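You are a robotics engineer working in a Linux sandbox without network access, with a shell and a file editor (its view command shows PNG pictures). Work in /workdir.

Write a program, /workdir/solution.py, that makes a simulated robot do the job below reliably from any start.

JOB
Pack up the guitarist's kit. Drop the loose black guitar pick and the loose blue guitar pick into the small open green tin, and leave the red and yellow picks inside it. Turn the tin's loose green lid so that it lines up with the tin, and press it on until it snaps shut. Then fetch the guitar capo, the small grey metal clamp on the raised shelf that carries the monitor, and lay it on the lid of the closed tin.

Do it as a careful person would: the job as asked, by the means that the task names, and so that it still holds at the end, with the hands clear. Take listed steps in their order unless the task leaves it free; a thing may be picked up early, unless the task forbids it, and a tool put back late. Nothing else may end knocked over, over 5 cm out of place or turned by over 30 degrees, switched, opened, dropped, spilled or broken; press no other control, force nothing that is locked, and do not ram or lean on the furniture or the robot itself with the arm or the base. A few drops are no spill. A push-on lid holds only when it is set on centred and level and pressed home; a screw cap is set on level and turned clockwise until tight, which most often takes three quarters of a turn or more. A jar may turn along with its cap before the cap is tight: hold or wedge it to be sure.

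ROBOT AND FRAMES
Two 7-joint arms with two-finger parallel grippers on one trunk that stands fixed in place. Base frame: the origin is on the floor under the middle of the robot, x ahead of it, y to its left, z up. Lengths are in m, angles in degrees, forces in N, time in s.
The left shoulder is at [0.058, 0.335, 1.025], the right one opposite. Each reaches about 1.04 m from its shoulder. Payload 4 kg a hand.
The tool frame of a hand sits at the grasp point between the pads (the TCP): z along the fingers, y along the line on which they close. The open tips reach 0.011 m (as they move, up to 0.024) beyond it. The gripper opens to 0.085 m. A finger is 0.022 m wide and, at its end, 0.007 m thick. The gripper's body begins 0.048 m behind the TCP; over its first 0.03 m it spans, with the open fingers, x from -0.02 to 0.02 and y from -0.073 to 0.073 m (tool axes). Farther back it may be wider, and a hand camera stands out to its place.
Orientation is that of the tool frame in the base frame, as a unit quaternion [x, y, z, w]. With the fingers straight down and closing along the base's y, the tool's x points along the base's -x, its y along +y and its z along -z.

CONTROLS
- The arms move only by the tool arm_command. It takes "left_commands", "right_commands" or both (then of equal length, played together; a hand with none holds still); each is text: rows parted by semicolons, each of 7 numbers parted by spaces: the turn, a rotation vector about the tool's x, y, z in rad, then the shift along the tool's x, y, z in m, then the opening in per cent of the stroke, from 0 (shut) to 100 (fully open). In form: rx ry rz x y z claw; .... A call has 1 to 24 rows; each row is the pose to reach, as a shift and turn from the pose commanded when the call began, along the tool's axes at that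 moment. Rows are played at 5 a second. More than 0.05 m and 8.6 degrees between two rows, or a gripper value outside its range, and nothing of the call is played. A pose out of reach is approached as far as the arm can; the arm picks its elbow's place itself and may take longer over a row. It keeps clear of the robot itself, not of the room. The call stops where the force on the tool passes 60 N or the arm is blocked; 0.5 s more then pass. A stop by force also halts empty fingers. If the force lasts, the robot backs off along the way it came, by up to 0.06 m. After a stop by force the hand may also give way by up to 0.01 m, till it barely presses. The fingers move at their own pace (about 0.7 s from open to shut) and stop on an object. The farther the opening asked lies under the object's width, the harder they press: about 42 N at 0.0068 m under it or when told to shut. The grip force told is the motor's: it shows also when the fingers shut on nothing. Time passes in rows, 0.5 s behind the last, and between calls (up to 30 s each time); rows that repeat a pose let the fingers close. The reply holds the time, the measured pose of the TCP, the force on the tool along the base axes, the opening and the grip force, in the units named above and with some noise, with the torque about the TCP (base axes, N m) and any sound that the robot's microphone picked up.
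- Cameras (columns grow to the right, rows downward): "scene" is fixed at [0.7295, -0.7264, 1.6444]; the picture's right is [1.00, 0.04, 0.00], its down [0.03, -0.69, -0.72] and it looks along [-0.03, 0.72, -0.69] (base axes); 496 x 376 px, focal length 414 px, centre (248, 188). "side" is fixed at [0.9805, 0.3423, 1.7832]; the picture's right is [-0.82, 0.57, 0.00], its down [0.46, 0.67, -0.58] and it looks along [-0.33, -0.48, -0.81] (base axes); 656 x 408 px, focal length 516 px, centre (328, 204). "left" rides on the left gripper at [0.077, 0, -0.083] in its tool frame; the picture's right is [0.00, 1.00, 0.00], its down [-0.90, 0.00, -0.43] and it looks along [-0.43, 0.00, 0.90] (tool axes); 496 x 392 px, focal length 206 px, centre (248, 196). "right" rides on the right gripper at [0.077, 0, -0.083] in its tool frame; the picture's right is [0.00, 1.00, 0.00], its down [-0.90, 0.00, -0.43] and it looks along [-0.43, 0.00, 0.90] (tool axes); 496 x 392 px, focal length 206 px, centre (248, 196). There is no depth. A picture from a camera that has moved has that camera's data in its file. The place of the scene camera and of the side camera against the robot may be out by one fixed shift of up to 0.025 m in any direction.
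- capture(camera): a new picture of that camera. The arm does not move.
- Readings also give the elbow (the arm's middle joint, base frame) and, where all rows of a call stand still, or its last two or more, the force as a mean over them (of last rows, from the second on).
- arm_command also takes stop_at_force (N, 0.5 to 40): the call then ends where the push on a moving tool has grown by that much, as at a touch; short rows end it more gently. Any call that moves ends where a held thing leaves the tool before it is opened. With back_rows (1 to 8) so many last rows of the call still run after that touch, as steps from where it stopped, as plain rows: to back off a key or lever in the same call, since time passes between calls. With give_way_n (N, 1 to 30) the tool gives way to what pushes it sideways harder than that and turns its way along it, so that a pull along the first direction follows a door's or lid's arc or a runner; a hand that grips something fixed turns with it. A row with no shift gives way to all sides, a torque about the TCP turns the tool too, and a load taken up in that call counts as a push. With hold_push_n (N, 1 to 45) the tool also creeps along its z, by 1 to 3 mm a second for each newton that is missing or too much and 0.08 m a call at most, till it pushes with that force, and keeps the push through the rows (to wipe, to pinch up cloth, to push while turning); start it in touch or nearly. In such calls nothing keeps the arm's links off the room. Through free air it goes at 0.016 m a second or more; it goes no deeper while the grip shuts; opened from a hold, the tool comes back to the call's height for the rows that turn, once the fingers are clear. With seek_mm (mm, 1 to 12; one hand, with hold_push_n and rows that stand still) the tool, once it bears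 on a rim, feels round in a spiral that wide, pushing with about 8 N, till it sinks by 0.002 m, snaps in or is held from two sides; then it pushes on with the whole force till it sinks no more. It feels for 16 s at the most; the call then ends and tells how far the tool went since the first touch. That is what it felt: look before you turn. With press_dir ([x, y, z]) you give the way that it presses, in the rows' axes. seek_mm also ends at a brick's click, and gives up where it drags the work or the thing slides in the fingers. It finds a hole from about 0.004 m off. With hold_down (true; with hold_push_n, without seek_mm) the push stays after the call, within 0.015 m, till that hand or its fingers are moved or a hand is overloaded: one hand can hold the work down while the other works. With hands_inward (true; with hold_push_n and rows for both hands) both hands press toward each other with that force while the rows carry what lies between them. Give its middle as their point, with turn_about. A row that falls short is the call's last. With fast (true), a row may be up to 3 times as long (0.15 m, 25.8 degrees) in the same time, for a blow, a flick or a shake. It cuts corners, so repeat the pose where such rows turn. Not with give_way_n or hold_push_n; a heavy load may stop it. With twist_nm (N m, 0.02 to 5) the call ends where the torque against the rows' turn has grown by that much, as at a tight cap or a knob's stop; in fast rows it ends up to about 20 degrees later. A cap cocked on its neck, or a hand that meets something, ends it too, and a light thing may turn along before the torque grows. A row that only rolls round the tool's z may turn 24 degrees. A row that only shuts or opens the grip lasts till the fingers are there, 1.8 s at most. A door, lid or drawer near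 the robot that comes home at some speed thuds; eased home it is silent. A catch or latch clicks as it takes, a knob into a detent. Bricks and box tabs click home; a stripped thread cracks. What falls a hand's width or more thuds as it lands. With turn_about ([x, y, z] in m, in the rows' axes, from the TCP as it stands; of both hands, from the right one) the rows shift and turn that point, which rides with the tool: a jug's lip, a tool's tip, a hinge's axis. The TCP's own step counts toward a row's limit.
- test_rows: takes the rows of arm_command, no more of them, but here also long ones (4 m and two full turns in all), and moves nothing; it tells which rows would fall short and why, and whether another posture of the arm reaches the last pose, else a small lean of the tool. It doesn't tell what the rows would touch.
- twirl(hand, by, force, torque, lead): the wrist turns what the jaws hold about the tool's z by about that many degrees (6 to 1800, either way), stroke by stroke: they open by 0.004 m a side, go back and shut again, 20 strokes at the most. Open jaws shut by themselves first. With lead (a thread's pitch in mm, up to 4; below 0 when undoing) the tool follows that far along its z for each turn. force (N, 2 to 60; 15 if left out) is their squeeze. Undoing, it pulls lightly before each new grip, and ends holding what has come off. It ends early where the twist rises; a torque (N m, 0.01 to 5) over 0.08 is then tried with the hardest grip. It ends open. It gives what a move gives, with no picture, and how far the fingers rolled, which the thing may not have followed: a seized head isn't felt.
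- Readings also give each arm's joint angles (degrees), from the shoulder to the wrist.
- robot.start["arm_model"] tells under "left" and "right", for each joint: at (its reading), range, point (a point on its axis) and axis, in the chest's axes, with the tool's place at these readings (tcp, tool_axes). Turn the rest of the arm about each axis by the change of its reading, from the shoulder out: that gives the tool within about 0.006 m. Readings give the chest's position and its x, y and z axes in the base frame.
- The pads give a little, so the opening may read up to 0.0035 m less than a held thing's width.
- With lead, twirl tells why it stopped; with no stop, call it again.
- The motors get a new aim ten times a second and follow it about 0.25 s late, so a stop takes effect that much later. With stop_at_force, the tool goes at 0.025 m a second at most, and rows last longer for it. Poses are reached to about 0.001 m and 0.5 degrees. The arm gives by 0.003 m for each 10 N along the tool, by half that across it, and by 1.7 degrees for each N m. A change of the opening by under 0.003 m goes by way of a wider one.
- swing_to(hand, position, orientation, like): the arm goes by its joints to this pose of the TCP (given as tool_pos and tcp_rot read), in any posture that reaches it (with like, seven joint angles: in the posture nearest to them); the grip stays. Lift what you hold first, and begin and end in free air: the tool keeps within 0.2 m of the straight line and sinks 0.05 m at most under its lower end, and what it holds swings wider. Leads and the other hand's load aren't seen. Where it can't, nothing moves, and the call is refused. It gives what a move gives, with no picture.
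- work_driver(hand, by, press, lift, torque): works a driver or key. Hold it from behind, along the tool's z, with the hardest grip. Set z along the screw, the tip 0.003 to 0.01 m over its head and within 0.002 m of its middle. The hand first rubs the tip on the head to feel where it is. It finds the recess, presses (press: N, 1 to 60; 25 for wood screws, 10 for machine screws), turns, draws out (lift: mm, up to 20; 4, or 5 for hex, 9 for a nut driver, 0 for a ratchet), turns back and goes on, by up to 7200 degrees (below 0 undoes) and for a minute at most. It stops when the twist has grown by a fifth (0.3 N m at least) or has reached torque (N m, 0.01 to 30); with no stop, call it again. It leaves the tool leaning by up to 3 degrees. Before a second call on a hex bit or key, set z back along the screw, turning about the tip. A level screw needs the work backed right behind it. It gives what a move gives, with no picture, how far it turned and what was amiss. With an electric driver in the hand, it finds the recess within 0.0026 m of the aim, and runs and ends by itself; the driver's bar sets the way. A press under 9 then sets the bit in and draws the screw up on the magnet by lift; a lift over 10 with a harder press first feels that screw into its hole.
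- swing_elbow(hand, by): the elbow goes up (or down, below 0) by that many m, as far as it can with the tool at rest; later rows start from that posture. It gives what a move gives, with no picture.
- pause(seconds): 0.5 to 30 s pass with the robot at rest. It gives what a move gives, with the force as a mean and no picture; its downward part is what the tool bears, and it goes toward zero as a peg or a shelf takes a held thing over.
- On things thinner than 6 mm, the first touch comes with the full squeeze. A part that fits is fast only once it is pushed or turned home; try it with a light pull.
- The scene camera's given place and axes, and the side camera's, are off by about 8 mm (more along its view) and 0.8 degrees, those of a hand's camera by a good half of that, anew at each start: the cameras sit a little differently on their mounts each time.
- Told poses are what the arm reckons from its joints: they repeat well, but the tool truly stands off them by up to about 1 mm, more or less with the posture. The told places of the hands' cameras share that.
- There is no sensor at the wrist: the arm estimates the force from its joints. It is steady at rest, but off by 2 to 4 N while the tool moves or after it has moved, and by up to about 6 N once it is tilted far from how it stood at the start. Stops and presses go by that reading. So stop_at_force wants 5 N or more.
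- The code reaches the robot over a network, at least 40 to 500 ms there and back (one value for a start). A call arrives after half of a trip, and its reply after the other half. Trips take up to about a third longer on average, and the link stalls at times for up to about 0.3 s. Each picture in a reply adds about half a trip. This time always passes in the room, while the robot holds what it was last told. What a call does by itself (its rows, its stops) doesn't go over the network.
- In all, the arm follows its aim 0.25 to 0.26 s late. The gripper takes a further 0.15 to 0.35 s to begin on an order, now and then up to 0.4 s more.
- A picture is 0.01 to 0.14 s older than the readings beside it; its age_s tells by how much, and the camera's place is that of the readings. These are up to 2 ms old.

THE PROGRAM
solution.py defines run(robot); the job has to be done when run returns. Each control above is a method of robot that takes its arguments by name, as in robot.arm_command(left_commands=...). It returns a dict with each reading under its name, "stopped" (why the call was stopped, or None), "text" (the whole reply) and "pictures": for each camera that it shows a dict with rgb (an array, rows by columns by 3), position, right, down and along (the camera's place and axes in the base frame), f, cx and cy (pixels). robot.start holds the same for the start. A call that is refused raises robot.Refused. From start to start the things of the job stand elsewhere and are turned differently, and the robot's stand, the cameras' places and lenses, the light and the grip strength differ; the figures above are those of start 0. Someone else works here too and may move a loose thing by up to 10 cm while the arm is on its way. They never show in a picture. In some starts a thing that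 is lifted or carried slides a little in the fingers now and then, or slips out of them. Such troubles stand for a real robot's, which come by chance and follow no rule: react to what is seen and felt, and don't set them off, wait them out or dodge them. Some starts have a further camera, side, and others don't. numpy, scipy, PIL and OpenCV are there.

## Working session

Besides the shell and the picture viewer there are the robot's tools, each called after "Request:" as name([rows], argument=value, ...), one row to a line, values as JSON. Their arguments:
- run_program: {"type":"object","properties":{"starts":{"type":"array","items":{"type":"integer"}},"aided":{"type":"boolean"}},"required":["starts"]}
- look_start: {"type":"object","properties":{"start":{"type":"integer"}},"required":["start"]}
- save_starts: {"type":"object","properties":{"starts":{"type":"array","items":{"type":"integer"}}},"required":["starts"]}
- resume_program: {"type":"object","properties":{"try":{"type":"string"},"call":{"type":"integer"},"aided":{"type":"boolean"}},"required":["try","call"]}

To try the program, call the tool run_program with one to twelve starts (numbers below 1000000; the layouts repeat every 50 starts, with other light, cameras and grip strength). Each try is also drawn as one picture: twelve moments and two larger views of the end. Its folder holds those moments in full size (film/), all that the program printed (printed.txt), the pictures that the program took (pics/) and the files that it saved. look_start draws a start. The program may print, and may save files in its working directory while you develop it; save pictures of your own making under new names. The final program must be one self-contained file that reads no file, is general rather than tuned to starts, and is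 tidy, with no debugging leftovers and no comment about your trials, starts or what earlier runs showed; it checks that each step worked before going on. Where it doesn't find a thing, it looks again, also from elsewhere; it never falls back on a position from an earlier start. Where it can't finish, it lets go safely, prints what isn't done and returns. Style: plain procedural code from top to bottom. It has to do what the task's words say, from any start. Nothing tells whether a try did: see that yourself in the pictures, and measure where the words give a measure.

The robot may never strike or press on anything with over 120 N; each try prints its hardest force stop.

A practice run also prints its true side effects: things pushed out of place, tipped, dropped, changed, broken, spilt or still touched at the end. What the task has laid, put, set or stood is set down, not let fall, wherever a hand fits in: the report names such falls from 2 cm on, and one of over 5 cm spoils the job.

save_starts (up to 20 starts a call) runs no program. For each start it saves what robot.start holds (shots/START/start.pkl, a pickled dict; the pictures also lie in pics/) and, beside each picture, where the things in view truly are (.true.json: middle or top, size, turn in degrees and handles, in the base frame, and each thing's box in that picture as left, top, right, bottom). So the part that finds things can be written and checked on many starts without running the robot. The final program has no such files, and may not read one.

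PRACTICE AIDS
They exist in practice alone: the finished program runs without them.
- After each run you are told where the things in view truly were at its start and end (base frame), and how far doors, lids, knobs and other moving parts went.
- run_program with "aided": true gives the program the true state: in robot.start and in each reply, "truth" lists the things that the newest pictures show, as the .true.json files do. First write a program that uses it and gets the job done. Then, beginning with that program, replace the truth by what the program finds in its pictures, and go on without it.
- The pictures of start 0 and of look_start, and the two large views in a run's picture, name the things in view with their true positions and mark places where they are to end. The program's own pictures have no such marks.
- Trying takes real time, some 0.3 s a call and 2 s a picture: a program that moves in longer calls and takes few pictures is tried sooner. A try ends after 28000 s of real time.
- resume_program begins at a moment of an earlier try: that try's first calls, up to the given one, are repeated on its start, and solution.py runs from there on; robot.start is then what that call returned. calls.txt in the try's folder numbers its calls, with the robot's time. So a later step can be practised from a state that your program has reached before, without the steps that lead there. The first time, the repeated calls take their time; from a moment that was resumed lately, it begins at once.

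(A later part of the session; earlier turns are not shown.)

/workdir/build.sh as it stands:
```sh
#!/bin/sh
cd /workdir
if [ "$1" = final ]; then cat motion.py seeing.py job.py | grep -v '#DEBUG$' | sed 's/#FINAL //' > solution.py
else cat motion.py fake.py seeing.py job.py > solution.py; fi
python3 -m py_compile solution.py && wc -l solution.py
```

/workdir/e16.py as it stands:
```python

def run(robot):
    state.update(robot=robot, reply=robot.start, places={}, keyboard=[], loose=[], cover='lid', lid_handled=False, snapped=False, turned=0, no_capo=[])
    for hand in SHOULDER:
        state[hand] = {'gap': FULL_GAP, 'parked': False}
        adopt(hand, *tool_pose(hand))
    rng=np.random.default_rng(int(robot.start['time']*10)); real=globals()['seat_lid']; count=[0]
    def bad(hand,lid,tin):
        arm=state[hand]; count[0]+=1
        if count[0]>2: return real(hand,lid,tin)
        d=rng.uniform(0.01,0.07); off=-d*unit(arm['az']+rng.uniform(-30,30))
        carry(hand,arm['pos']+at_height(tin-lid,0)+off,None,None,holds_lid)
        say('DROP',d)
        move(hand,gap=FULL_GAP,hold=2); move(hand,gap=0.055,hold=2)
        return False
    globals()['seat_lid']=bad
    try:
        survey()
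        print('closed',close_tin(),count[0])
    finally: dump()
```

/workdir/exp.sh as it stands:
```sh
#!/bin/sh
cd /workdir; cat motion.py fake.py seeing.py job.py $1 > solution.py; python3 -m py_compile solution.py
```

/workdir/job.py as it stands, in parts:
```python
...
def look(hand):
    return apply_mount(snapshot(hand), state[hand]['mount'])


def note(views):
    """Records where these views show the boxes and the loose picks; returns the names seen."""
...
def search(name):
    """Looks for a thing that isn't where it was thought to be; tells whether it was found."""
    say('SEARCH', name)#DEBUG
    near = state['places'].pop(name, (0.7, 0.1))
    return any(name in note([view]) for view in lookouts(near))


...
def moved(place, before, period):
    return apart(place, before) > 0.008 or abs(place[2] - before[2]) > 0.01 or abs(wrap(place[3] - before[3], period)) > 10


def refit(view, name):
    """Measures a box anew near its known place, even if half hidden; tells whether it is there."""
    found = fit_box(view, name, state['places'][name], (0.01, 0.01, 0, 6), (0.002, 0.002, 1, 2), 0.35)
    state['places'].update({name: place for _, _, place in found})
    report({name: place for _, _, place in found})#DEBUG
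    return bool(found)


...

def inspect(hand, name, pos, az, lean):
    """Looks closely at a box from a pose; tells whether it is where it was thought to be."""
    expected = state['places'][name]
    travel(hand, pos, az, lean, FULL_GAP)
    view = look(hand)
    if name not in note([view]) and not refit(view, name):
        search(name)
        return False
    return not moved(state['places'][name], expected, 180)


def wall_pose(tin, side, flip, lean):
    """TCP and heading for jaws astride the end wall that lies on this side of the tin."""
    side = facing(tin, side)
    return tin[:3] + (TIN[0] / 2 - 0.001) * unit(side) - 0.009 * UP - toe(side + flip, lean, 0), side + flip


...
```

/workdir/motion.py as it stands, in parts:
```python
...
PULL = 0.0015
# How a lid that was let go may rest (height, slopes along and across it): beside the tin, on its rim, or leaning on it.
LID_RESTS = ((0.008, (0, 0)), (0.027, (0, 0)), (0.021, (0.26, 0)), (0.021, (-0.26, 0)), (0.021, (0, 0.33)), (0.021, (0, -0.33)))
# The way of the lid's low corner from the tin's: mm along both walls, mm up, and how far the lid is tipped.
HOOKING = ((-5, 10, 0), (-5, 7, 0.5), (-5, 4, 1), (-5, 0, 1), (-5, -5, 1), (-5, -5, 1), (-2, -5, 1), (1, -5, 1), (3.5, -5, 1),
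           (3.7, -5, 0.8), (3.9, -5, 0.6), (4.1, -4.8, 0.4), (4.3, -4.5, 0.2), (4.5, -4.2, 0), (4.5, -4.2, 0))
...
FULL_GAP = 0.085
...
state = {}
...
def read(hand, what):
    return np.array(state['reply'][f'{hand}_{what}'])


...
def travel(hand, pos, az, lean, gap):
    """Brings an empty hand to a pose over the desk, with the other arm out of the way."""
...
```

```bash
cd /workdir; python3 - <<'E'
s=open('motion.py').read()
old=s[s.index("# How a lid that was let go"):s.index("# The way of the lid's low corner")]
new='''# How a lid that was let go may rest (height, slopes along and across it): beside the tin, on its rim, or leaning on it.
LID_RESTS = ((0.008, (0, 0)), (0.027, (0, 0)), (0.028, (0.14, 0)), (0.028, (-0.14, 0)), (0.028, (0, 0.16)), (0.028, (0, -0.16)),
             (0.021, (0.26, 0)), (0.021, (-0.26, 0)), (0.021, (0, 0.33)), (0.021, (0, -0.33)))
'''
s=s.replace(old,new)
open('motion.py','w').write(s)
s=open('job.py').read()
old=s[s.index("def inspect("):s.index("def wall_pose(")]
new='''def inspect(hand, name, pos, az, lean):
    """Looks at a box from a pose close to it, or else from farther off; tells whether it is where it was thought to be."""
    expected = state['places'][name]
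    travel(hand, pos, az, lean, FULL_GAP)
    view = look(hand)
    if name in note([view]) or refit(view, name):
        return not moved(state['places'][name], expected, 180)
    if not search(name) or moved(state['places'][name], expected, 180):
        return False
    travel(hand, pos, az, lean, FULL_GAP)
    return True


'''
s=s.replace(old,new)
open('job.py','w').write(s)
E
./exp.sh e16.py
```

```text
(no output)
```

Request:
resume_program(try="024_start72", call=48, aided=true)

```text
start 72: the program ran to its end; ended at 377 s after 138 calls; force stops 0; side effects: none; picture: runs/047_start72/film.png
truly, at the start (base frame, m): guitar pick middle [0.532, 0.124, 0.821], turned 70.0 degrees; pick tin middle [0.671, -0.014, 0.83], turned -31.0 degrees; guitar pick middle [0.592, 0.11, 0.821], turned -160.0 degrees; guitar capo middle [0.988, -0.308, 0.987], turned -93.0 degrees; tin lid middle [0.63, 0.2, 0.824], turned -90.0 degrees
truly, at the end (base frame, m): guitar pick middle [0.685, -0.016, 0.825], turned 26.0 degrees; pick tin middle [0.686, -0.018, 0.83], turned -32.0 degrees; guitar pick middle [0.686, -0.016, 0.827], turned -152.0 degrees; guitar capo middle [0.988, -0.308, 0.987], turned -93.0 degrees; tin lid middle [0.686, -0.018, 0.838], turned -32.0 degrees; guitar pick middle [0.676, -0.033, 0.825], turned 57.0 degrees; guitar pick middle [0.696, -0.003, 0.825], turned 57.0 degrees; ctrl key middle [0.71, -0.128, 0.827], slid to -0.0 (shut 0.0, open 0.002); shift key middle [0.728, -0.135, 0.827], slid to -0.0 (shut 0.0, open 0.002); caps key middle [0.747, -0.131, 0.827], slid to -0.0 (shut 0.0, open 0.002); tab key middle [0.765, -0.128, 0.827], slid to -0.0 (shut 0.0, open 0.002); fn key middle [0.71, -0.154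, 0.827], slid to -0.0 (shut 0.0, open 0.002); grave key middle [0.783, -0.124, 0.827], slid to -0.0 (shut 0.0, open 0.002); letter a key middle [0.747, -0.156, 0.827], slid to -0.0 (shut 0.0, open 0.002); letter z key middle [0.728, -0.165, 0.827], slid to -0.0 (shut 0.0, open 0.002); letter q key middle [0.765, -0.151, 0.827], slid to -0.0 (shut 0.0, open 0.002)
truly, parts that move: ctrl key slides from 0 (shut) to 2 (open) mm: -0 at the start, -0 to -0 on the way, -0 at the end; shift key slides from 0 (shut) to 2 (open) mm: -0 at the start, -0 to -0 on the way, -0 at the end; caps key slides from 0 (shut) to 2 (open) mm: -0 at the start, -0 to -0 on the way, -0 at the end; tab key slides from 0 (shut) to 2 (open) mm: -0 at the start, -0 to -0 on the way, -0 at the end; fn key slides from 0 (shut) to 2 (open) mm: -0 at the start, -0 to -0 on the way, -0 at the end; grave key slides from 0 (shut) to 2 (open) mm: -0 at the start, -0 to -0 on the way, -0 at the end; letter a key slides from 0 (shut) to 2 (open) mm: -0 at the start, -0 to -0 on the way, -0 at the end; letter z key slides from 0 (shut) to 2 (open) mm: -0 at the start, -0 to -0 on the way, -0 at the end
closed True 3
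```

Request:
resume_program(try="024_start79", call=59, aided=true)

```text
start 79: the program ran to its end; ended at 291 s after 107 calls; force stops 0; side effects: none; picture: runs/048_start79/film.png
truly, at the start (base frame, m): guitar pick middle [0.516, 0.038, 0.821], turned -156.0 degrees; pick tin middle [0.602, 0.082, 0.83], turned 87.0 degrees; guitar pick middle [0.831, 0.098, 0.821], turned 140.0 degrees; guitar capo middle [0.988, -0.308, 0.987], turned -93.0 degrees; tin lid middle [0.63, 0.2, 0.824], turned -90.0 degrees; guitar pick middle [0.583, 0.085, 0.825], turned 177.0 degrees; guitar pick middle [0.619, 0.083, 0.825], turned 177.0 degrees
truly, at the end (base frame, m): pick tin middle [0.607, 0.077, 0.83], turned 86.0 degrees; guitar pick middle [0.608, 0.078, 0.827], turned 153.0 degrees; guitar capo middle [0.988, -0.308, 0.987], turned -93.0 degrees; tin lid middle [0.607, 0.077, 0.839], turned -94.0 degrees; guitar pick middle [0.624, 0.078, 0.825], turned 176.0 degrees; ctrl key middle [0.71, -0.128, 0.827], slid to -0.0 (shut 0.0, open 0.002); shift key middle [0.728, -0.135, 0.827], slid to -0.0 (shut 0.0, open 0.002); caps key middle [0.747, -0.131, 0.827], slid to -0.0 (shut 0.0, open 0.002); fn key middle [0.71, -0.154, 0.827], slid to -0.0 (shut 0.0, open 0.002); tab key middle [0.765, -0.128, 0.827], slid to -0.0 (shut 0.0, open 0.002); grave key middle [0.783, -0.124, 0.827], slid to -0.0 (shut 0.0, open 0.002); letter z key middle [0.728, -0.165, 0.827], slid to -0.0 (shut 0.0, open 0.002); letter a key middle [0.747, -0.156, 0.827], slid to -0.0 (shut 0.0, open 0.002); alt key middle [0.71, -0.177, 0.827], slid to -0.0 (shut 0.0, open 0.002); letter q key middle [0.765, -0.151, 0.827], slid to -0.0 (shut 0.0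, open 0.002); one key middle [0.783, -0.142, 0.827], slid to -0.0 (shut 0.0, open 0.002)
truly, parts that move: ctrl key slides from 0 (shut) to 2 (open) mm: -0 at the start, -0 to -0 on the way, -0 at the end; shift key slides from 0 (shut) to 2 (open) mm: -0 at the start, -0 to -0 on the way, -0 at the end; caps key slides from 0 (shut) to 2 (open) mm: -0 at the start, -0 to -0 on the way, -0 at the end; fn key slides from 0 (shut) to 2 (open) mm: -0 at the start, -0 to -0 on the way, -0 at the end; tab key slides from 0 (shut) to 2 (open) mm: -0 at the start, -0 to -0 on the way, -0 at the end; grave key slides from 0 (shut) to 2 (open) mm: -0 at the start, -0 to -0 on the way, -0 at the end; letter z key slides from 0 (shut) to 2 (open) mm: -0 at the start, -0 to -0 on the way, -0 at the end; letter a key slides from 0 (shut) to 2 (open) mm: -0 at the start, -0 to -0 on the way, -0 at the end
closed True 3
```

```bash
cd /workdir; ./build.sh; cp motion.py motion_049.py; cp seeing.py seeing_049.py; cp job.py job_049.py
```

```text
1278 solution.py
```

Request:
run_program(starts=[100,101,102,103,105,106,107,108,109,110,111,112], aided=true)

```text
start 100: the program ran to its end; ended at 203 s after 98 calls; force stops 0; side effects: none; picture: runs/049_start100/film.png
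truly, at the start (base frame, m): guitar pick middle [0.654, 0.041, 0.821], turned -76.0 degrees; pick tin middle [0.542, 0.092, 0.83], turned 4.0 degrees; guitar pick middle [0.542, 0.0, 0.821], turned -122.0 degrees; guitar capo middle [0.988, -0.308, 0.987], turned -93.0 degrees; tin lid middle [0.63, 0.2, 0.824], turned -90.0 degrees; guitar pick middle [0.545, 0.075, 0.825], turned 94.0 degrees; guitar pick middle [0.542, 0.111, 0.825], turned 94.0 degrees; alt key middle [0.71, -0.177, 0.827], slid to -0.0 (shut 0.0, open 0.002); fn key middle [0.71, -0.154, 0.827], slid to -0.0 (shut 0.0, open 0.002); ctrl key middle [0.71, -0.128, 0.827], slid to -0.0 (shut 0.0, open 0.002); space key middle [0.71, -0.243, 0.827], slid to -0.0 (shut 0.0, open 0.002); letter x key middle [0.728, -0.183, 0.827], slid to -0.0 (shut 0.0, open 0.002); letter z key middle [0.728, -0.165, 0.827], slid to -0.0 (shut 0.0, open 0.002); letter c key middle [0.728, -0.202, 0.827], slid to -0.0 (shut 0.0, open 0.002); shift key middle [0.728, -0.135, 0.827], slid to -0.0 (shut 0.0, open 0.002); letter v key middle [0.728, -0.22, 0.827], slid to -0.0 (shut 0.0, open 0.002)
truly, at the end (base frame, m): guitar pick middle [0.546, 0.091, 0.826], turned -138.0 degrees; pick tin middle [0.548, 0.088, 0.83], turned 4.0 degrees; guitar pick middle [0.546, 0.089, 0.827], turned -139.0 degrees; guitar capo middle [0.546, 0.09, 0.852], turned -59.0 degrees; tin lid middle [0.548, 0.088, 0.838], turned -176.0 degrees; gel wrist rest middle [0.596, -0.61, 0.828]; keypad zero key middle [0.71, -0.472, 0.827], slid to -0.0 (shut 0.0, open 0.002); pop filter middle [0.378, -0.865, 1.02], turned to -0.0 degrees (shut 0.0, open -60.0); keypad enter key middle [0.719, -0.517, 0.827], slid to -0.0 (shut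 0.0, open 0.002); menu key middle [0.71, -0.332, 0.827], slid to -0.0 (shut 0.0, open 0.002); second shift key middle [0.728, -0.364, 0.827], slid to -0.0 (shut 0.0, open 0.002); instant print middle [0.825, 0.472, 0.981], turned -86.0 degrees; second alt key middle [0.71, -0.309, 0.827], slid to -0.0 (shut 0.0, open 0.002); slash key middle [0.728, -0.33, 0.827], slid to -0.0 (shut 0.0, open 0.002)
truly, parts that move: alt key slides from 0 (shut) to 2 (open) mm: -0 at the start, -0 to -0 on the way, -0 at the end; fn key slides from 0 (shut) to 2 (open) mm: -0 at the start, -0 to -0 on the way, -0 at the end; ctrl key slides from 0 (shut) to 2 (open) mm: -0 at the start, -0 to -0 on the way, -0 at the end; space key slides from 0 (shut) to 2 (open) mm: -0 at the start, -0 to -0 on the way, -0 at the end; letter x key slides from 0 (shut) to 2 (open) mm: -0 at the start, -0 to -0 on the way, -0 at the end; letter z key slides from 0 (shut) to 2 (open) mm: -0 at the start, -0 to -0 on the way, -0 at the end; letter c key slides from 0 (shut) to 2 (open) mm: -0 at the start, -0 to -0 on the way, -0 at the end; shift key slides from 0 (shut) to 2 (open) mm: -0 at the start, -0 to -0 on the way, -0 at the end
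Done.

start 101: the program ran to its end; ended at 361 s after 185 calls; force stops 0; side effects: none; picture: runs/049_start101/film.png
truly, at the start (base frame, m): guitar pick middle [0.621, -0.009, 0.821], turned -82.0 degrees; pick tin middle [0.559, 0.043, 0.83], turned 155.0 degrees; guitar pick middle [0.757, 0.148, 0.821], turned 14.0 degrees; guitar capo middle [0.988, -0.308, 0.987], turned -93.0 degrees; tin lid middle [0.63, 0.2, 0.824], turned -90.0 degrees; guitar pick middle [0.549, 0.026, 0.825], turned -115.0 degrees; guitar pick middle [0.565, 0.059, 0.825], turned -115.0 degrees
truly, at the end (base frame, m): guitar pick middle [0.567, 0.03, 0.825], turned -144.0 degrees; pick tin middle [0.568, 0.031, 0.83], turned 154.0 degrees; guitar pick middle [0.566, 0.032, 0.826], turned -30.0 degrees; guitar capo middle [0.565, 0.031, 0.852], turned -69.0 degrees; tin lid middle [0.568, 0.031, 0.838], turned 154.0 degrees; gel wrist rest middle [0.596, -0.61, 0.828]; keypad zero key middle [0.71, -0.472, 0.827], slid to -0.0 (shut 0.0, open 0.002); forward arrow key middle [0.71, -0.44, 0.827], slid to -0.0 (shut 0.0, open 0.002); down arrow key middle [0.71, -0.421, 0.827], slid to -0.0 (shut 0.0, open 0.002); keypad dot key middle [0.71, -0.499, 0.827], slid to -0.0 (shut 0.0, open 0.002); pop filter middle [0.378, -0.865, 1.02], turned to -0.0 degrees (shut 0.0, open -60.0); back arrow key middle [0.71, -0.403, 0.827], slid to -0.0 (shut 0.0, open 0.002); second ctrl key middle [0.71, -0.376, 0.827], slid to -0.0 (shut 0.0, open 0.002); keypad enter key middle [0.719, -0.517, 0.827], slid to -0.0 (shut 0.0, open 0.002); second fn key middle [0.71, -0.353, 0.827], slid to -0.0 (shut 0.0, open 0.002); menu key middle [0.71, -0.332, 0.827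], slid to -0.0 (shut 0.0, open 0.002)
truly, parts that move: keypad zero key slides from 0 (shut) to 2 (open) mm: -0 at the start, -0 to -0 on the way, -0 at the end; second ctrl key slides from 0 (shut) to 2 (open) mm: -0 at the start, -0 to -0 on the way, -0 at the end; pop filter turns from 0 (shut) to -60 (open) degrees: -0 at the start, -0 to -0 on the way, -0 at the end; second fn key slides from 0 (shut) to 2 (open) mm: -0 at the start, -0 to -0 on the way, -0 at the end; keypad enter key slides from 0 (shut) to 2 (open) mm: -0 at the start, -0 to -0 on the way, -0 at the end; menu key slides from 0 (shut) to 2 (open) mm: -0 at the start, -0 to -0 on the way, -0 at the end; second shift key slides from 0 (shut) to 2 (open) mm: -0 at the start, -0 to -0 on the way, -0 at the end; second alt key slides from 0 (shut) to 2 (open) mm: -0 at the start, -0 to -0 on the way, -0 at the end
Done.

start 102: the program ran to its end; ended at 330 s after 186 calls; force stops 0; side effects: none; picture: runs/049_start102/film.png
truly, at the start (base frame, m): guitar pick middle [0.536, -0.061, 0.821], turned 127.0 degrees; pick tin middle [0.82, 0.108, 0.83], turned -32.0 degrees; guitar pick middle [0.746, -0.056, 0.821], turned -87.0 degrees; guitar capo middle [0.988, -0.308, 0.987], turned -93.0 degrees; tin lid middle [0.63, 0.2, 0.824], turned -90.0 degrees; alt key middle [0.71, -0.177, 0.827], slid to -0.0 (shut 0.0, open 0.002); fn key middle [0.71, -0.154, 0.827], slid to -0.0 (shut 0.0, open 0.002); ctrl key middle [0.71, -0.128, 0.827], slid to -0.0 (shut 0.0, open 0.002); space key middle [0.71, -0.243, 0.827], slid to -0.0 (shut 0.0, open 0.002); letter x key middle [0.728, -0.183, 0.827], slid to -0.0 (shut 0.0, open 0.002); letter z key middle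 [0.728, -0.165, 0.827], slid to -0.0 (shut 0.0, open 0.002); letter c key middle [0.728, -0.202, 0.827], slid to -0.0 (shut 0.0, open 0.002); letter v key middle [0.728, -0.22, 0.827], slid to -0.0 (shut 0.0, open 0.002); shift key middle [0.728, -0.135, 0.827], slid to -0.0 (shut 0.0, open 0.002)
truly, at the end (base frame, m): guitar pick middle [0.824, 0.114, 0.826], turned 168.0 degrees; pick tin middle [0.825, 0.11, 0.83], turned -32.0 degrees; guitar pick middle [0.825, 0.111, 0.827], turned -17.0 degrees; guitar capo middle [0.826, 0.109, 0.852], turned -69.0 degrees; tin lid middle [0.825, 0.11, 0.838], turned -32.0 degrees; gel wrist rest middle [0.596, -0.61, 0.828]; keypad zero key middle [0.71, -0.472, 0.827], slid to -0.0 (shut 0.0, open 0.002); pop filter middle [0.378, -0.865, 1.02], turned to -0.0 degrees (shut 0.0, open -60.0); second ctrl key middle [0.71, -0.376, 0.827], slid to -0.0 (shut 0.0, open 0.002); keypad enter key middle [0.719, -0.517, 0.827], slid to -0.0 (shut 0.0, open 0.002); second fn key middle [0.71, -0.353, 0.827], slid to -0.0 (shut 0.0, open 0.002); menu key middle [0.71, -0.332, 0.827], slid to -0.0 (shut 0.0, open 0.002); second shift key middle [0.728, -0.364, 0.827], slid to -0.0 (shut 0.0, open 0.002); second alt key middle [0.71, -0.309, 0.827], slid to -0.0 (shut 0.0, open 0.002); instant print middle [0.825, 0.472, 0.981], turned -86.0 degrees; slash key middle [0.728, -0.33, 0.827], slid to -0.0 (shut 0.0, open 0.002)
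truly, parts that move: alt key slides from 0 (shut) to 2 (open) mm: -0 at the start, -0 to -0 on the way, -0 at the end; fn key slides from 0 (shut) to 2 (open) mm: -0 at the start, -0 to -0 on the way, -0 at the end; ctrl key slides from 0 (shut) to 2 (open) mm: -0 at the start, -0 to -0 on the way, -0 at the end; space key slides from 0 (shut) to 2 (open) mm: -0 at the start, -0 to -0 on the way, -0 at the end; letter x key slides from 0 (shut) to 2 (open) mm: -0 at the start, -0 to -0 on the way, -0 at the end; letter z key slides from 0 (shut) to 2 (open) mm: -0 at the start, -0 to -0 on the way, -0 at the end; letter c key slides from 0 (shut) to 2 (open) mm: -0 at the start, -0 to -0 on the way, -0 at the end; letter v key slides from 0 (shut) to 2 (open) mm: -0 at the start, -0 to -0 on the way, -0 at the end
Done.

start 103: the program ran to its end; ended at 265 s after 144 calls; force stops 0; side effects: none; picture: runs/049_start103/film.png
truly, at the start (base frame, m): guitar pick middle [0.754, 0.016, 0.821], turned -174.0 degrees; pick tin middle [0.737, -0.06, 0.83], turned 130.0 degrees; guitar pick middle [0.657, 0.281, 0.821], turned 22.0 degrees; guitar capo middle [0.988, -0.358, 0.987], turned -93.0 degrees; tin lid middle [0.63, 0.15, 0.824], turned -90.0 degrees
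truly, at the end (base frame, m): guitar pick middle [0.747, -0.055, 0.826], turned 136.0 degrees; pick tin middle [0.744, -0.059, 0.83], turned 129.0 degrees; guitar pick middle [0.743, -0.059, 0.826], turned -30.0 degrees; guitar capo middle [0.747, -0.056, 0.852], turned -79.0 degrees; tin lid middle [0.744, -0.059, 0.838], turned -52.0 degrees; gel wrist rest middle [0.596, -0.66, 0.828]; second alt key middle [0.71, -0.359, 0.827], slid to -0.0 (shut 0.0, open 0.002); second shift key middle [0.728, -0.414, 0.827], slid to -0.0 (shut 0.0, open 0.002); dot key middle [0.728, -0.361, 0.827], slid to -0.0 (shut 0.0, open 0.002); instant print middle [0.825, 0.422, 0.981], turned -86.0 degrees; comma key middle [0.728, -0.343, 0.827], slid to -0.0 (shut 0.0, open 0.002); enter key middle [0.746, -0.419, 0.827], slid to -0.0 (shut 0.0, open 0.002); space key middle [0.71, -0.293, 0.827], slid to -0.0 (shut 0.0, open 0.002); letter m key middle [0.728, -0.325, 0.827], slid to -0.0 (shut 0.0, open 0.002)
truly, parts that move: back arrow key slides from 0 (shut) to 2 (open) mm: -0 at the start, -0 to -0 on the way, -0 at the end; down arrow key slides from 0 (shut) to 2 (open) mm: -0 at the start, -0 to -0 on the way, -0 at the end; second ctrl key slides from 0 (shut) to 2 (open) mm: -0 at the start, -0 to -0 on the way, -0 at the end; forward arrow key slides from 0 (shut) to 2 (open) mm: -0 at the start, -0 to -0 on the way, -0 at the end; second fn key slides from 0 (shut) to 2 (open) mm: -0 at the start, -0 to -0 on the way, -0 at the end; menu key slides from 0 (shut) to 2 (open) mm: -0 at the start, -0 to -0 on the way, -0 at the end; keypad zero key slides from 0 (shut) to 2 (open) mm: -0 at the start, -0 to -0 on the way, -0 at the end; second alt key slides from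 0 (shut) to 2 (open) mm: -0 at the start, -0 to -0 on the way, -0 at the end
Done.

start 105: the program ran to its end; ended at 218 s after 108 calls; force stops 0; side effects: none; picture: runs/049_start105/film.png
truly, at the start (base frame, m): guitar pick middle [0.523, -0.075, 0.821], turned -90.0 degrees; pick tin middle [0.79, -0.012, 0.83], turned -29.0 degrees; guitar pick middle [0.785, 0.122, 0.821], turned 137.0 degrees; guitar capo middle [0.988, -0.308, 0.987], turned -93.0 degrees; tin lid middle [0.63, 0.2, 0.824], turned -90.0 degrees
truly, at the end (base frame, m): guitar pick middle [0.796, -0.012, 0.826], turned -25.0 degrees; pick tin middle [0.796, -0.012, 0.83], turned -30.0 degrees; guitar pick middle [0.797, -0.011, 0.827], turned 154.0 degrees; guitar capo middle [0.801, -0.009, 0.852], turned -79.0 degrees; tin lid middle [0.796, -0.012, 0.838], turned -30.0 degrees; gel wrist rest middle [0.596, -0.609, 0.828]; keypad zero key middle [0.71, -0.471, 0.827], slid to -0.0 (shut 0.0, open 0.002); pop filter middle [0.378, -0.865, 1.02], turned to -0.0 degrees (shut 0.0, open -60.0); second ctrl key middle [0.71, -0.375, 0.827], slid to -0.0 (shut 0.0, open 0.002); keypad enter key middle [0.719, -0.517, 0.827], slid to -0.0 (shut 0.0, open 0.002); menu key middle [0.71, -0.332, 0.827], slid to -0.0 (shut 0.0, open 0.002); second shift key middle [0.728, -0.364, 0.827], slid to -0.0 (shut 0.0, open 0.002); second alt key middle [0.71, -0.309, 0.827], slid to -0.0 (shut 0.0, open 0.002); instant print middle [0.825, 0.472, 0.981], turned -86.0 degrees; enter key middle [0.747, -0.369, 0.827], slid to -0.0 (shut 0.0, open 0.002)
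truly, parts that move: keypad zero key slides from 0 (shut) to 2 (open) mm: -0 at the start, -0 to -0 on the way, -0 at the end; second ctrl key slides from 0 (shut) to 2 (open) mm: -0 at the start, -0 to -0 on the way, -0 at the end; pop filter turns from 0 (shut) to -60 (open) degrees: -0 at the start, -0 to -0 on the way, -0 at the end; keypad enter key slides from 0 (shut) to 2 (open) mm: -0 at the start, -0 to -0 on the way, -0 at the end; keypad one key slides from 0 (shut) to 2 (open) mm: -0 at the start, -0 to -0 on the way, -0 at the end; up arrow key slides from 0 (shut) to 2 (open) mm: -0 at the start, -0 to -0 on the way, -0 at the end; keypad two key slides from 0 (shut) to 2 (open) mm: -0 at the start, -0 to -0 on the way, -0 at the end; menu key slides from 0 (shut) to 2 (open) mm: -0 at the start, -0 to -0 on the way, -0 at the end
Done.

start 106: the program ran to its end; ended at 222 s after 101 calls; force stops 0; side effects: none; picture: runs/049_start106/film.png
truly, at the start (base frame, m): guitar pick middle [0.646, -0.012, 0.821], turned -169.0 degrees; pick tin middle [0.684, 0.073, 0.83], turned -24.0 degrees; guitar pick middle [0.756, 0.315, 0.821], turned -25.0 degrees; guitar capo middle [0.988, -0.308, 0.987], turned -93.0 degrees; tin lid middle [0.63, 0.2, 0.824], turned -90.0 degrees
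truly, at the end (base frame, m): guitar pick middle [0.693, 0.073, 0.825], turned -147.0 degrees; pick tin middle [0.694, 0.073, 0.83], turned -26.0 degrees; guitar pick middle [0.694, 0.073, 0.827], turned -23.0 degrees; guitar capo middle [0.7, 0.076, 0.853], turned -69.0 degrees; tin lid middle [0.694, 0.073, 0.839], turned -26.0 degrees; gel wrist rest middle [0.596, -0.61, 0.828]; pop filter middle [0.378, -0.865, 1.02], turned to -0.0 degrees (shut 0.0, open -60.0); second ctrl key middle [0.71, -0.376, 0.827], slid to -0.0 (shut 0.0, open 0.002); second fn key middle [0.71, -0.353, 0.827], slid to -0.0 (shut 0.0, open 0.002); menu key middle [0.71, -0.332, 0.827], slid to -0.0 (shut 0.0, open 0.002); second shift key middle [0.728, -0.364, 0.827], slid to -0.0 (shut 0.0, open 0.002); second alt key middle [0.71, -0.309, 0.827], slid to -0.0 (shut 0.0, open 0.002); instant print middle [0.825, 0.472, 0.981], turned -86.0 degrees; slash key middle [0.728, -0.33, 0.827], slid to -0.0 (shut 0.0, open 0.002); enter key middle [0.746, -0.369, 0.827], slid to -0.0 (shut 0.0, open 0.002)
truly, parts that move: keypad zero key slides from 0 (shut) to 2 (open) mm: -0 at the start, -0 to -0 on the way, -0 at the end; second ctrl key slides from 0 (shut) to 2 (open) mm: -0 at the start, -0 to -0 on the way, -0 at the end; pop filter turns from 0 (shut) to -60 (open) degrees: -0 at the start, -0 to -0 on the way, -0 at the end; second fn key slides from 0 (shut) to 2 (open) mm: -0 at the start, -0 to -0 on the way, -0 at the end; keypad enter key slides from 0 (shut) to 2 (open) mm: -0 at the start, -0 to -0 on the way, -0 at the end; menu key slides from 0 (shut) to 2 (open) mm: -0 at the start, -0 to -0 on the way, -0 at the end; second shift key slides from 0 (shut) to 2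 (open) mm: -0 at the start, -0 to -0 on the way, -0 at the end; second alt key slides from 0 (shut) to 2 (open) mm: -0 at the start, -0 to -0 on the way, -0 at the end
Done.

start 107: the program ran to its end; ended at 177 s after 93 calls; force stops 0; side effects: none; picture: runs/049_start107/film.png
truly, at the start (base frame, m): guitar pick middle [0.763, 0.049, 0.821], turned -61.0 degrees; pick tin middle [0.663, 0.051, 0.83], turned 29.0 degrees; guitar pick middle [0.514, 0.121, 0.821], turned -16.0 degrees; guitar capo middle [0.988, -0.258, 0.987], turned -93.0 degrees; tin lid middle [0.63, 0.25, 0.824], turned -90.0 degrees
truly, at the end (base frame, m): guitar pick middle [0.667, 0.053, 0.825], turned -40.0 degrees; pick tin middle [0.671, 0.052, 0.83], turned 29.0 degrees; guitar pick middle [0.671, 0.051, 0.826], turned -25.0 degrees; guitar capo middle [0.671, 0.055, 0.852], turned -59.0 degrees; tin lid middle [0.671, 0.052, 0.838], turned -151.0 degrees; gel wrist rest middle [0.596, -0.559, 0.828]; pop filter middle [0.378, -0.815, 1.02], turned to -0.0 degrees (shut 0.0, open -60.0); keypad zero key middle [0.71, -0.421, 0.827], slid to -0.0 (shut 0.0, open 0.002); keypad enter key middle [0.719, -0.467, 0.827], slid to -0.0 (shut 0.0, open 0.002); second ctrl key middle [0.71, -0.325, 0.827], slid to -0.0 (shut 0.0, open 0.002); instant print middle [0.825, 0.522, 0.981], turned -86.0 degrees
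truly, parts that move: pop filter turns from 0 (shut) to -60 (open) degrees: -0 at the start, -0 to -0 on the way, -0 at the end; keypad dot key slides from 0 (shut) to 2 (open) mm: -0 at the start, -0 to -0 on the way, -0 at the end; keypad zero key slides from 0 (shut) to 2 (open) mm: -0 at the start, -0 to -0 on the way, -0 at the end; keypad enter key slides from 0 (shut) to 2 (open) mm: -0 at the start, -0 to -0 on the way, -0 at the end; second ctrl key slides from 0 (shut) to 2 (open) mm: -0 at the start, -0 to -0 on the way, -0 at the end; keypad six key slides from 0 (shut) to 2 (open) mm: -0 at the start, -0 to -0 on the way, -0 at the end; keypad four key slides from 0 (shut) to 2 (open) mm: -0 at the start, -0 to -0 on the way, -0 at the end; menu key slides from 0 (shut) to 2 (open) mm: -0 at the start, -0 to -0 on the way, -0 at the end
Done.

start 108: the program ran to its end; ended at 200 s after 97 calls; force stops 0; side effects: none; picture: runs/049_start108/film.png
truly, at the start (base frame, m): guitar pick middle [0.548, -0.042, 0.821], turned 72.0 degrees; pick tin middle [0.698, 0.0, 0.83], turned 103.0 degrees; guitar pick middle [0.6, -0.051, 0.821], turned -59.0 degrees; guitar capo middle [0.988, -0.358, 0.987], turned -93.0 degrees; tin lid middle [0.63, 0.15, 0.824], turned -90.0 degrees
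truly, at the end (base frame, m): guitar pick middle [0.704, -0.007, 0.825], turned 20.0 degrees; pick tin middle [0.704, -0.006, 0.83], turned 102.0 degrees; guitar pick middle [0.704, -0.005, 0.827], turned -28.0 degrees; guitar capo middle [0.703, -0.004, 0.852], turned -49.0 degrees; tin lid middle [0.704, -0.006, 0.838], turned -78.0 degrees; gel wrist rest middle [0.596, -0.66, 0.828]; back arrow key middle [0.71, -0.453, 0.827], slid to -0.0 (shut 0.0, open 0.002); second ctrl key middle [0.71, -0.426, 0.827], slid to -0.0 (shut 0.0, open 0.002); second fn key middle [0.71, -0.403, 0.827], slid to -0.0 (shut 0.0, open 0.002); keypad zero key middle [0.71, -0.522, 0.827], slid to -0.0 (shut 0.0, open 0.002); menu key middle [0.71, -0.382, 0.827], slid to -0.0 (shut 0.0, open 0.002); second alt key middle [0.71, -0.359, 0.827], slid to -0.0 (shut 0.0, open 0.002); second shift key middle [0.728, -0.414, 0.827], slid to -0.0 (shut 0.0, open 0.002); slash key middle [0.728, -0.38, 0.827], slid to -0.0 (shut 0.0, open 0.002); dot key middle [0.728, -0.361, 0.827], slid to -0.0 (shut 0.0, open 0.002); comma key middle [0.728, -0.343, 0.827], slid to -0.0 (shut 0.0, open 0.002)
truly, parts that move: back arrow key slides from 0 (shut) to 2 (open) mm: -0 at the start, -0 to -0 on the way, -0 at the end; down arrow key slides from 0 (shut) to 2 (open) mm: -0 at the start, -0 to -0 on the way, -0 at the end; second ctrl key slides from 0 (shut) to 2 (open) mm: -0 at the start, -0 to -0 on the way, -0 at the end; forward arrow key slides from 0 (shut) to 2 (open) mm: -0 at the start, -0 to -0 on the way, -0 at the end; second fn key slides from 0 (shut) to 2 (open) mm: -0 at the start, -0 to -0 on the way, -0 at the end; menu key slides from 0 (shut) to 2 (open) mm: -0 at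 the start, -0 to -0 on the way, -0 at the end; keypad zero key slides from 0 (shut) to 2 (open) mm: -0 at the start, -0 to -0 on the way, -0 at the end; second alt key slides from 0 (shut) to 2 (open) mm: -0 at the start, -0 to -0 on the way, -0 at the end
Done.

start 109: the program ran to its end; ended at 211 s after 107 calls; force stops 0; side effects: none; picture: runs/049_start109/film.png
truly, at the start (base frame, m): guitar pick middle [0.638, -0.051, 0.821], turned -27.0 degrees; pick tin middle [0.551, 0.043, 0.83], turned 19.0 degrees; guitar pick middle [0.621, 0.06, 0.821], turned 97.0 degrees; guitar capo middle [0.988, -0.358, 0.987], turned -93.0 degrees; tin lid middle [0.63, 0.15, 0.824], turned -90.0 degrees; guitar pick middle [0.547, 0.061, 0.825], turned 109.0 degrees; guitar pick middle [0.558, 0.027, 0.825], turned 109.0 degrees
truly, at the end (base frame, m): guitar pick middle [0.56, 0.041, 0.826], turned -32.0 degrees; pick tin middle [0.562, 0.042, 0.83], turned 19.0 degrees; guitar pick middle [0.564, 0.038, 0.827], turned 82.0 degrees; guitar capo middle [0.564, 0.046, 0.852], turned -59.0 degrees; tin lid middle [0.562, 0.042, 0.838], turned -161.0 degrees; gel wrist rest middle [0.596, -0.66, 0.828]; back arrow key middle [0.71, -0.453, 0.827], slid to -0.0 (shut 0.0, open 0.002); second ctrl key middle [0.71, -0.426, 0.827], slid to -0.0 (shut 0.0, open 0.002); second fn key middle [0.71, -0.403, 0.827], slid to -0.0 (shut 0.0, open 0.002); keypad zero key middle [0.71, -0.522, 0.827], slid to -0.0 (shut 0.0, open 0.002); menu key middle [0.71, -0.382, 0.827], slid to -0.0 (shut 0.0, open 0.002); second alt key middle [0.71, -0.359, 0.827], slid to -0.0 (shut 0.0, open 0.002); second shift key middle [0.728, -0.414, 0.827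], slid to -0.0 (shut 0.0, open 0.002); keypad enter key middle [0.719, -0.567, 0.827], slid to -0.0 (shut 0.0, open 0.002); slash key middle [0.728, -0.38, 0.827], slid to -0.0 (shut 0.0, open 0.002); dot key middle [0.728, -0.361, 0.827], slid to -0.0 (shut 0.0, open 0.002)
truly, parts that move: back arrow key slides from 0 (shut) to 2 (open) mm: -0 at the start, -0 to -0 on the way, -0 at the end; second ctrl key slides from 0 (shut) to 2 (open) mm: -0 at the start, -0 to -0 on the way, -0 at the end; down arrow key slides from 0 (shut) to 2 (open) mm: -0 at the start, -0 to -0 on the way, -0 at the end; forward arrow key slides from 0 (shut) to 2 (open) mm: -0 at the start, -0 to -0 on the way, -0 at the end; second fn key slides from 0 (shut) to 2 (open) mm: -0 at the start, -0 to -0 on the way, -0 at the end; menu key slides from 0 (shut) to 2 (open) mm: -0 at the start, -0 to -0 on the way, -0 at the end; keypad zero key slides from 0 (shut) to 2 (open) mm: -0 at the start, -0 to -0 on the way, -0 at the end; second alt key slides from 0 (shut) to 2 (open) mm: -0 at the start, -0 to -0 on the way, -0 at the end
Done.

start 110: the program ran to its end; ended at 640 s after 247 calls; force stops 0; side effects: none; picture: runs/049_start110/film.png
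truly, at the start (base frame, m): guitar pick middle [0.813, -0.067, 0.821], turned 39.0 degrees; pick tin middle [0.557, 0.021, 0.83], turned 97.0 degrees; guitar pick middle [0.774, -0.011, 0.821], turned -168.0 degrees; guitar capo middle [0.988, -0.308, 0.987], turned -93.0 degrees; tin lid middle [0.63, 0.2, 0.824], turned -90.0 degrees; guitar pick middle [0.538, 0.02, 0.825], turned -173.0 degrees; guitar pick middle [0.574, 0.025, 0.825], turned -173.0 degrees
truly, at the end (base frame, m): guitar pick middle [0.562, 0.017, 0.826], turned 36.0 degrees; pick tin middle [0.56, 0.017, 0.83], turned 98.0 degrees; guitar pick middle [0.562, 0.017, 0.827], turned -145.0 degrees; guitar capo middle [0.988, -0.308, 0.987], turned -93.0 degrees; tin lid middle [0.56, 0.017, 0.838], turned -82.0 degrees; gel wrist rest middle [0.596, -0.61, 0.828]; keypad zero key middle [0.71, -0.472, 0.827], slid to -0.0 (shut 0.0, open 0.002); pop filter middle [0.378, -0.865, 1.02], turned to -0.0 degrees (shut 0.0, open -60.0); forward arrow key middle [0.71, -0.44, 0.827], slid to -0.0 (shut 0.0, open 0.002); down arrow key middle [0.71, -0.421, 0.827], slid to -0.0 (shut 0.0, open 0.002); back arrow key middle [0.71, -0.403, 0.827], slid to -0.0 (shut 0.0, open 0.002); second ctrl key middle [0.71, -0.376, 0.827], slid to -0.0 (shut 0.0, open 0.002); keypad enter key middle [0.719, -0.517, 0.827], slid to -0.0 (shut 0.0, open 0.002); second fn key middle [0.71, -0.353, 0.827], slid to -0.0 (shut 0.0, open 0.002); up arrow key middle [0.728, -0.421, 0.827], slid to -0.0 (shut 0.0, open 0.002); menu key middle [0.71, -0.332, 0.827], slid to -0.0 (shut 0.0, open 0.002)
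truly, parts that move: forward arrow key slides from 0 (shut) to 2 (open) mm: -0 at the start, -0 to -0 on the way, -0 at the end; keypad zero key slides from 0 (shut) to 2 (open) mm: -0 at the start, -0 to -0 on the way, -0 at the end; down arrow key slides from 0 (shut) to 2 (open) mm: -0 at the start, -0 to -0 on the way, -0 at the end; back arrow key slides from 0 (shut) to 2 (open) mm: -0 at the start, -0 to -0 on the way, -0 at the end; keypad dot key slides from 0 (shut) to 2 (open) mm: -0 at the start, -0 to -0 on the way, -0 at the end; second ctrl key slides from 0 (shut) to 2 (open) mm: -0 at the start, -0 to -0 on the way, -0 at the end; pop filter turns from 0 (shut) to -60 (open) degrees: -0 at the start, -0 to -0 on the way, -0 at the end; second fn key slides from 0 (shut) to 2 (open) mm: -0 at the start, -0 to -0 on the way, -0 at the end
Not done: capo on the lid

start 111: the program ran to its end; ended at 257 s after 128 calls; force stops 0; side effects: none; picture: runs/049_start111/film.png
truly, at the start (base frame, m): guitar pick middle [0.813, -0.052, 0.821], turned 179.0 degrees; pick tin middle [0.709, 0.066, 0.83], turned -5.0 degrees; guitar pick middle [0.609, 0.137, 0.821], turned 23.0 degrees; guitar capo middle [0.988, -0.308, 0.987], turned -93.0 degrees; tin lid middle [0.63, 0.2, 0.824], turned -90.0 degrees
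truly, at the end (base frame, m): guitar pick middle [0.713, 0.067, 0.826], turned -149.0 degrees; pick tin middle [0.712, 0.066, 0.83], turned -5.0 degrees; guitar pick middle [0.712, 0.066, 0.827], turned -22.0 degrees; guitar capo middle [0.713, 0.069, 0.852], turned -69.0 degrees; tin lid middle [0.712, 0.066, 0.838], turned 175.0 degrees; gel wrist rest middle [0.596, -0.61, 0.828]; keypad zero key middle [0.71, -0.472, 0.827], slid to -0.0 (shut 0.0, open 0.002); pop filter middle [0.378, -0.865, 1.02], turned to -0.0 degrees (shut 0.0, open -60.0); keypad enter key middle [0.719, -0.517, 0.827], slid to -0.0 (shut 0.0, open 0.002); second shift key middle [0.728, -0.364, 0.827], slid to -0.0 (shut 0.0, open 0.002); second alt key middle [0.71, -0.309, 0.827], slid to -0.0 (shut 0.0, open 0.002); instant print middle [0.825, 0.472, 0.981], turned -86.0 degrees
truly, parts that move: keypad zero key slides from 0 (shut) to 2 (open) mm: -0 at the start, -0 to -0 on the way, -0 at the end; second ctrl key slides from 0 (shut) to 2 (open) mm: -0 at the start, -0 to -0 on the way, -0 at the end; pop filter turns from 0 (shut) to -60 (open) degrees: -0 at the start, -0 to -0 on the way, -0 at the end; keypad enter key slides from 0 (shut) to 2 (open) mm: -0 at the start, -0 to -0 on the way, -0 at the end; menu key slides from 0 (shut) to 2 (open) mm: -0 at the start, -0 to -0 on the way, -0 at the end; second shift key slides from 0 (shut) to 2 (open) mm: -0 at the start, -0 to -0 on the way, -0 at the end; second alt key slides from 0 (shut) to 2 (open) mm: -0 at the start, -0 to -0 on the way, -0 at the end; input load knob turns from 0 (shut) to 270 (open) degrees: 190 at the start, 190 to 190 on the way, 190 at the end
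Done.

start 112: the program ran to its end; ended at 213 s after 96 calls; force stops 0; side effects: none; picture: runs/049_start112/film.png
truly, at the start (base frame, m): guitar pick middle [0.629, 0.037, 0.821], turned -67.0 degrees; pick tin middle [0.808, 0.072, 0.83], turned -103.0 degrees; guitar pick middle [0.798, -0.064, 0.821], turned 59.0 degrees; guitar capo middle [0.988, -0.308, 0.987], turned -93.0 degrees; tin lid middle [0.63, 0.2, 0.824], turned -90.0 degrees; alt key middle [0.71, -0.177, 0.827], slid to -0.0 (shut 0.0, open 0.002); space key middle [0.71, -0.243, 0.827], slid to -0.0 (shut 0.0, open 0.002); fn key middle [0.71, -0.154, 0.827], slid to -0.0 (shut 0.0, open 0.002); ctrl key middle [0.71, -0.128, 0.827], slid to -0.0 (shut 0.0, open 0.002)
truly, at the end (base frame, m): guitar pick middle [0.812, 0.066, 0.826], turned -19.0 degrees; pick tin middle [0.811, 0.066, 0.83], turned -102.0 degrees; guitar pick middle [0.811, 0.067, 0.827], turned 30.0 degrees; guitar capo middle [0.814, 0.07, 0.853], turned -48.0 degrees; tin lid middle [0.812, 0.066, 0.839], turned -102.0 degrees; gel wrist rest middle [0.596, -0.61, 0.828]; keypad zero key middle [0.71, -0.472, 0.827], slid to -0.0 (shut 0.0, open 0.002); pop filter middle [0.378, -0.865, 1.02], turned to -0.0 degrees (shut 0.0, open -60.0); second fn key middle [0.71, -0.353, 0.827], slid to -0.0 (shut 0.0, open 0.002); menu key middle [0.71, -0.332, 0.827], slid to -0.0 (shut 0.0, open 0.002); second shift key middle [0.728, -0.364, 0.827], slid to -0.0 (shut 0.0, open 0.002); instant print middle [0.825, 0.472, 0.981], turned -86.0 degrees; second alt key middle [0.71, -0.309, 0.827], slid to -0.0 (shut 0.0, open 0.002); slash key middle [0.728, -0.33, 0.827], slid to -0.0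 (shut 0.0, open 0.002)
truly, parts that move: alt key slides from 0 (shut) to 2 (open) mm: -0 at the start, -0 to -0 on the way, -0 at the end; space key slides from 0 (shut) to 2 (open) mm: -0 at the start, -0 to -0 on the way, -0 at the end; fn key slides from 0 (shut) to 2 (open) mm: -0 at the start, -0 to -0 on the way, -0 at the end; ctrl key slides from 0 (shut) to 2 (open) mm: -0 at the start, -0 to -0 on the way, -0 at the end; keypad zero key slides from 0 (shut) to 2 (open) mm: -0 at the start, -0 to -0 on the way, -0 at the end; down arrow key slides from 0 (shut) to 2 (open) mm: -0 at the start, -0 to -0 on the way, -0 at the end; back arrow key slides from 0 (shut) to 2 (open) mm: -0 at the start, -0 to -0 on the way, -0 at the end; second ctrl key slides from 0 (shut) to 2 (open) mm: -0 at the start, -0 to -0 on the way, -0 at the end
Done.
```

```bash
cd /workdir; ./sm.py '049*'; grep -v "^  [lr] t=" runs/049_start110/trace.txt | awk '/SNAP/{f=1} f' | cut -c1-200 | head -60
```

```text
049_start100 t=198 looks 20 pbla+ c+ pblu+ c+ L snap+ S:capo C laid+ | Done.
049_start101 t=361 looks 35 pbla- pbla- pbla- pbla+ c+ pblu+ c+ L snap- S:lid L S:lid L snap+ S:capo C laid- S:capo C laid+ | Done.
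049_start102 t=327 looks 32 pbla- pbla+ c+ pblu- pblu- pblu- pblu- pblu- pblu- pblu- pblu+ c+ L snap+ S:capo C C laid- S:capo C laid+ | Done.
049_start103 t=265 looks 28 pbla- pbla+ c+ pblu- pblu+ c+ L S:lid L S:lid L snap+ S:capo C laid+ | Done.
049_start105 t=215 looks 21 pbla- pbla+ c+ pblu+ c+ L snap+ S:capo C laid+ | Done.
049_start106 t=219 looks 21 pbla- pbla+ c+ pblu+ c+ L snap+ S:capo C laid+ | Done.
049_start107 t=177 looks 19 pbla+ c- pblu+ c+ L snap+ S:capo C laid+ | Done.
049_start108 t=195 looks 19 pbla+ c- pblu+ c+ L snap+ S:capo C laid+ | Done.
049_start109 t=207 looks 23 pbla+ c+ pblu- pblu+ c- L snap+ S:capo C laid+ | Done.
049_start110 t=640 looks 86 pbla+ c+ pblu+ c+ L snap+ S:capo C S:capo C S:capo C S:capo C S:capo C S:capo C S:capo C S:capo C | Not done: capo on the lid
049_start111 t=254 looks 24 pbla+ c+ pblu- pblu- pblu- pblu+ c+ L snap+ S:capo C laid+ | Done.
049_start112 t=209 looks 20 pbla+ c+ pblu+ c+ L snap+ S:capo C laid+ | Done.
SNAP True
LOOK 15 left inspect
   saw closed tin [0.5583 0.0169 0.842  7.5   ] off [-1.7 -0.1] z 0.0 turn -0.5 tilt 0
SEARCH capo [ 0.9   -0.3    0.991]
LOOK 16 right search_capo
LOOK 17 right search_capo
LOOK 18 right search_capo
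LOOK 19 right lookouts
LOOK 20 right lookouts
LOOK 21 right lookouts
LOOK 22 right lookouts
LOOK 23 right lookouts
LOOK 24 right lookouts
LOOK 25 right lookouts
LOOK 26 left lookouts
CAPO [ 0.7513 -0.1494  0.836   9.8125] ('right', 0, 20)
LOOK 27 right take_capo
   saw capo None 
SEARCH capo [ 0.7232 -0.1544  0.8703]
LOOK 28 right lookouts
LOOK 29 right lookouts
   saw capo [  0.7868  -0.2859   0.836  179.25  ] off [-201.2   22.1] z -164.0 turn -177.8 tilt 2
CAPO [  0.7868  -0.2859   0.836  179.25  ] ('right', 180, 20)
LOOK 30 right take_capo
   saw capo None 
SEARCH capo [ 0.7972 -0.2859  0.8703]
LOOK 31 right lookouts
LOOK 32 right lookouts
LOOK 33 right lookouts
LOOK 34 right lookouts
LOOK 35 right lookouts
LOOK 36 right lookouts
LOOK 37 right lookouts
UNWIND right None [  2.5  -4.2  27.  102.2  -4.5  67.7  26. ]
LOOK 38 left lookouts
   saw capo [ 0.7568 -0.1335  0.836  10.25  ] off [-231.2  174.5] z -164.0 turn 13.2 tilt 2
CAPO [ 0.7568 -0.1335  0.836  10.25  ] ('left', 270, 50)
LOOK 39 left take_capo
   saw capo None 
SEARCH capo [ 0.7498 -0.1097  0.8737]
LOOK 40 right lookouts
LOOK 41 right lookouts
LOOK 42 right lookouts
LOOK 43 right lookouts
   saw capo [  0.7872  -0.2863   0.836  178.875 ] off [-200.8   21.7] z -164.0 turn -178.1 tilt 2
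CAPO [  0.7872  -0.2863   0.836  178.875 ] ('right', 180, 20)
LOOK 44 right take_capo
   saw capo None 
SEARCH capo [ 0.7964 -0.2867  0.8709]
LOOK 45 right lookouts
LOOK 46 right lookouts
LOOK 47 right lookouts
LOOK 48 right lookouts
LOOK 49 right lookouts
LOOK 50 right lookouts
LOOK 51 right lookouts
LOOK 52 left lookouts
   saw capo [ 0.7152 -0.1461  0.836   0.3125] off [-272.8  161.9] z -164.0 turn 3.3 tilt 2
CAPO [ 0.7152 -0.1461  0.836   0.3125] ('right', 90, 20)
UNWIND left None [ -2.8  -3.6  22.2 101.8  -5.2  68.   26.8]
```

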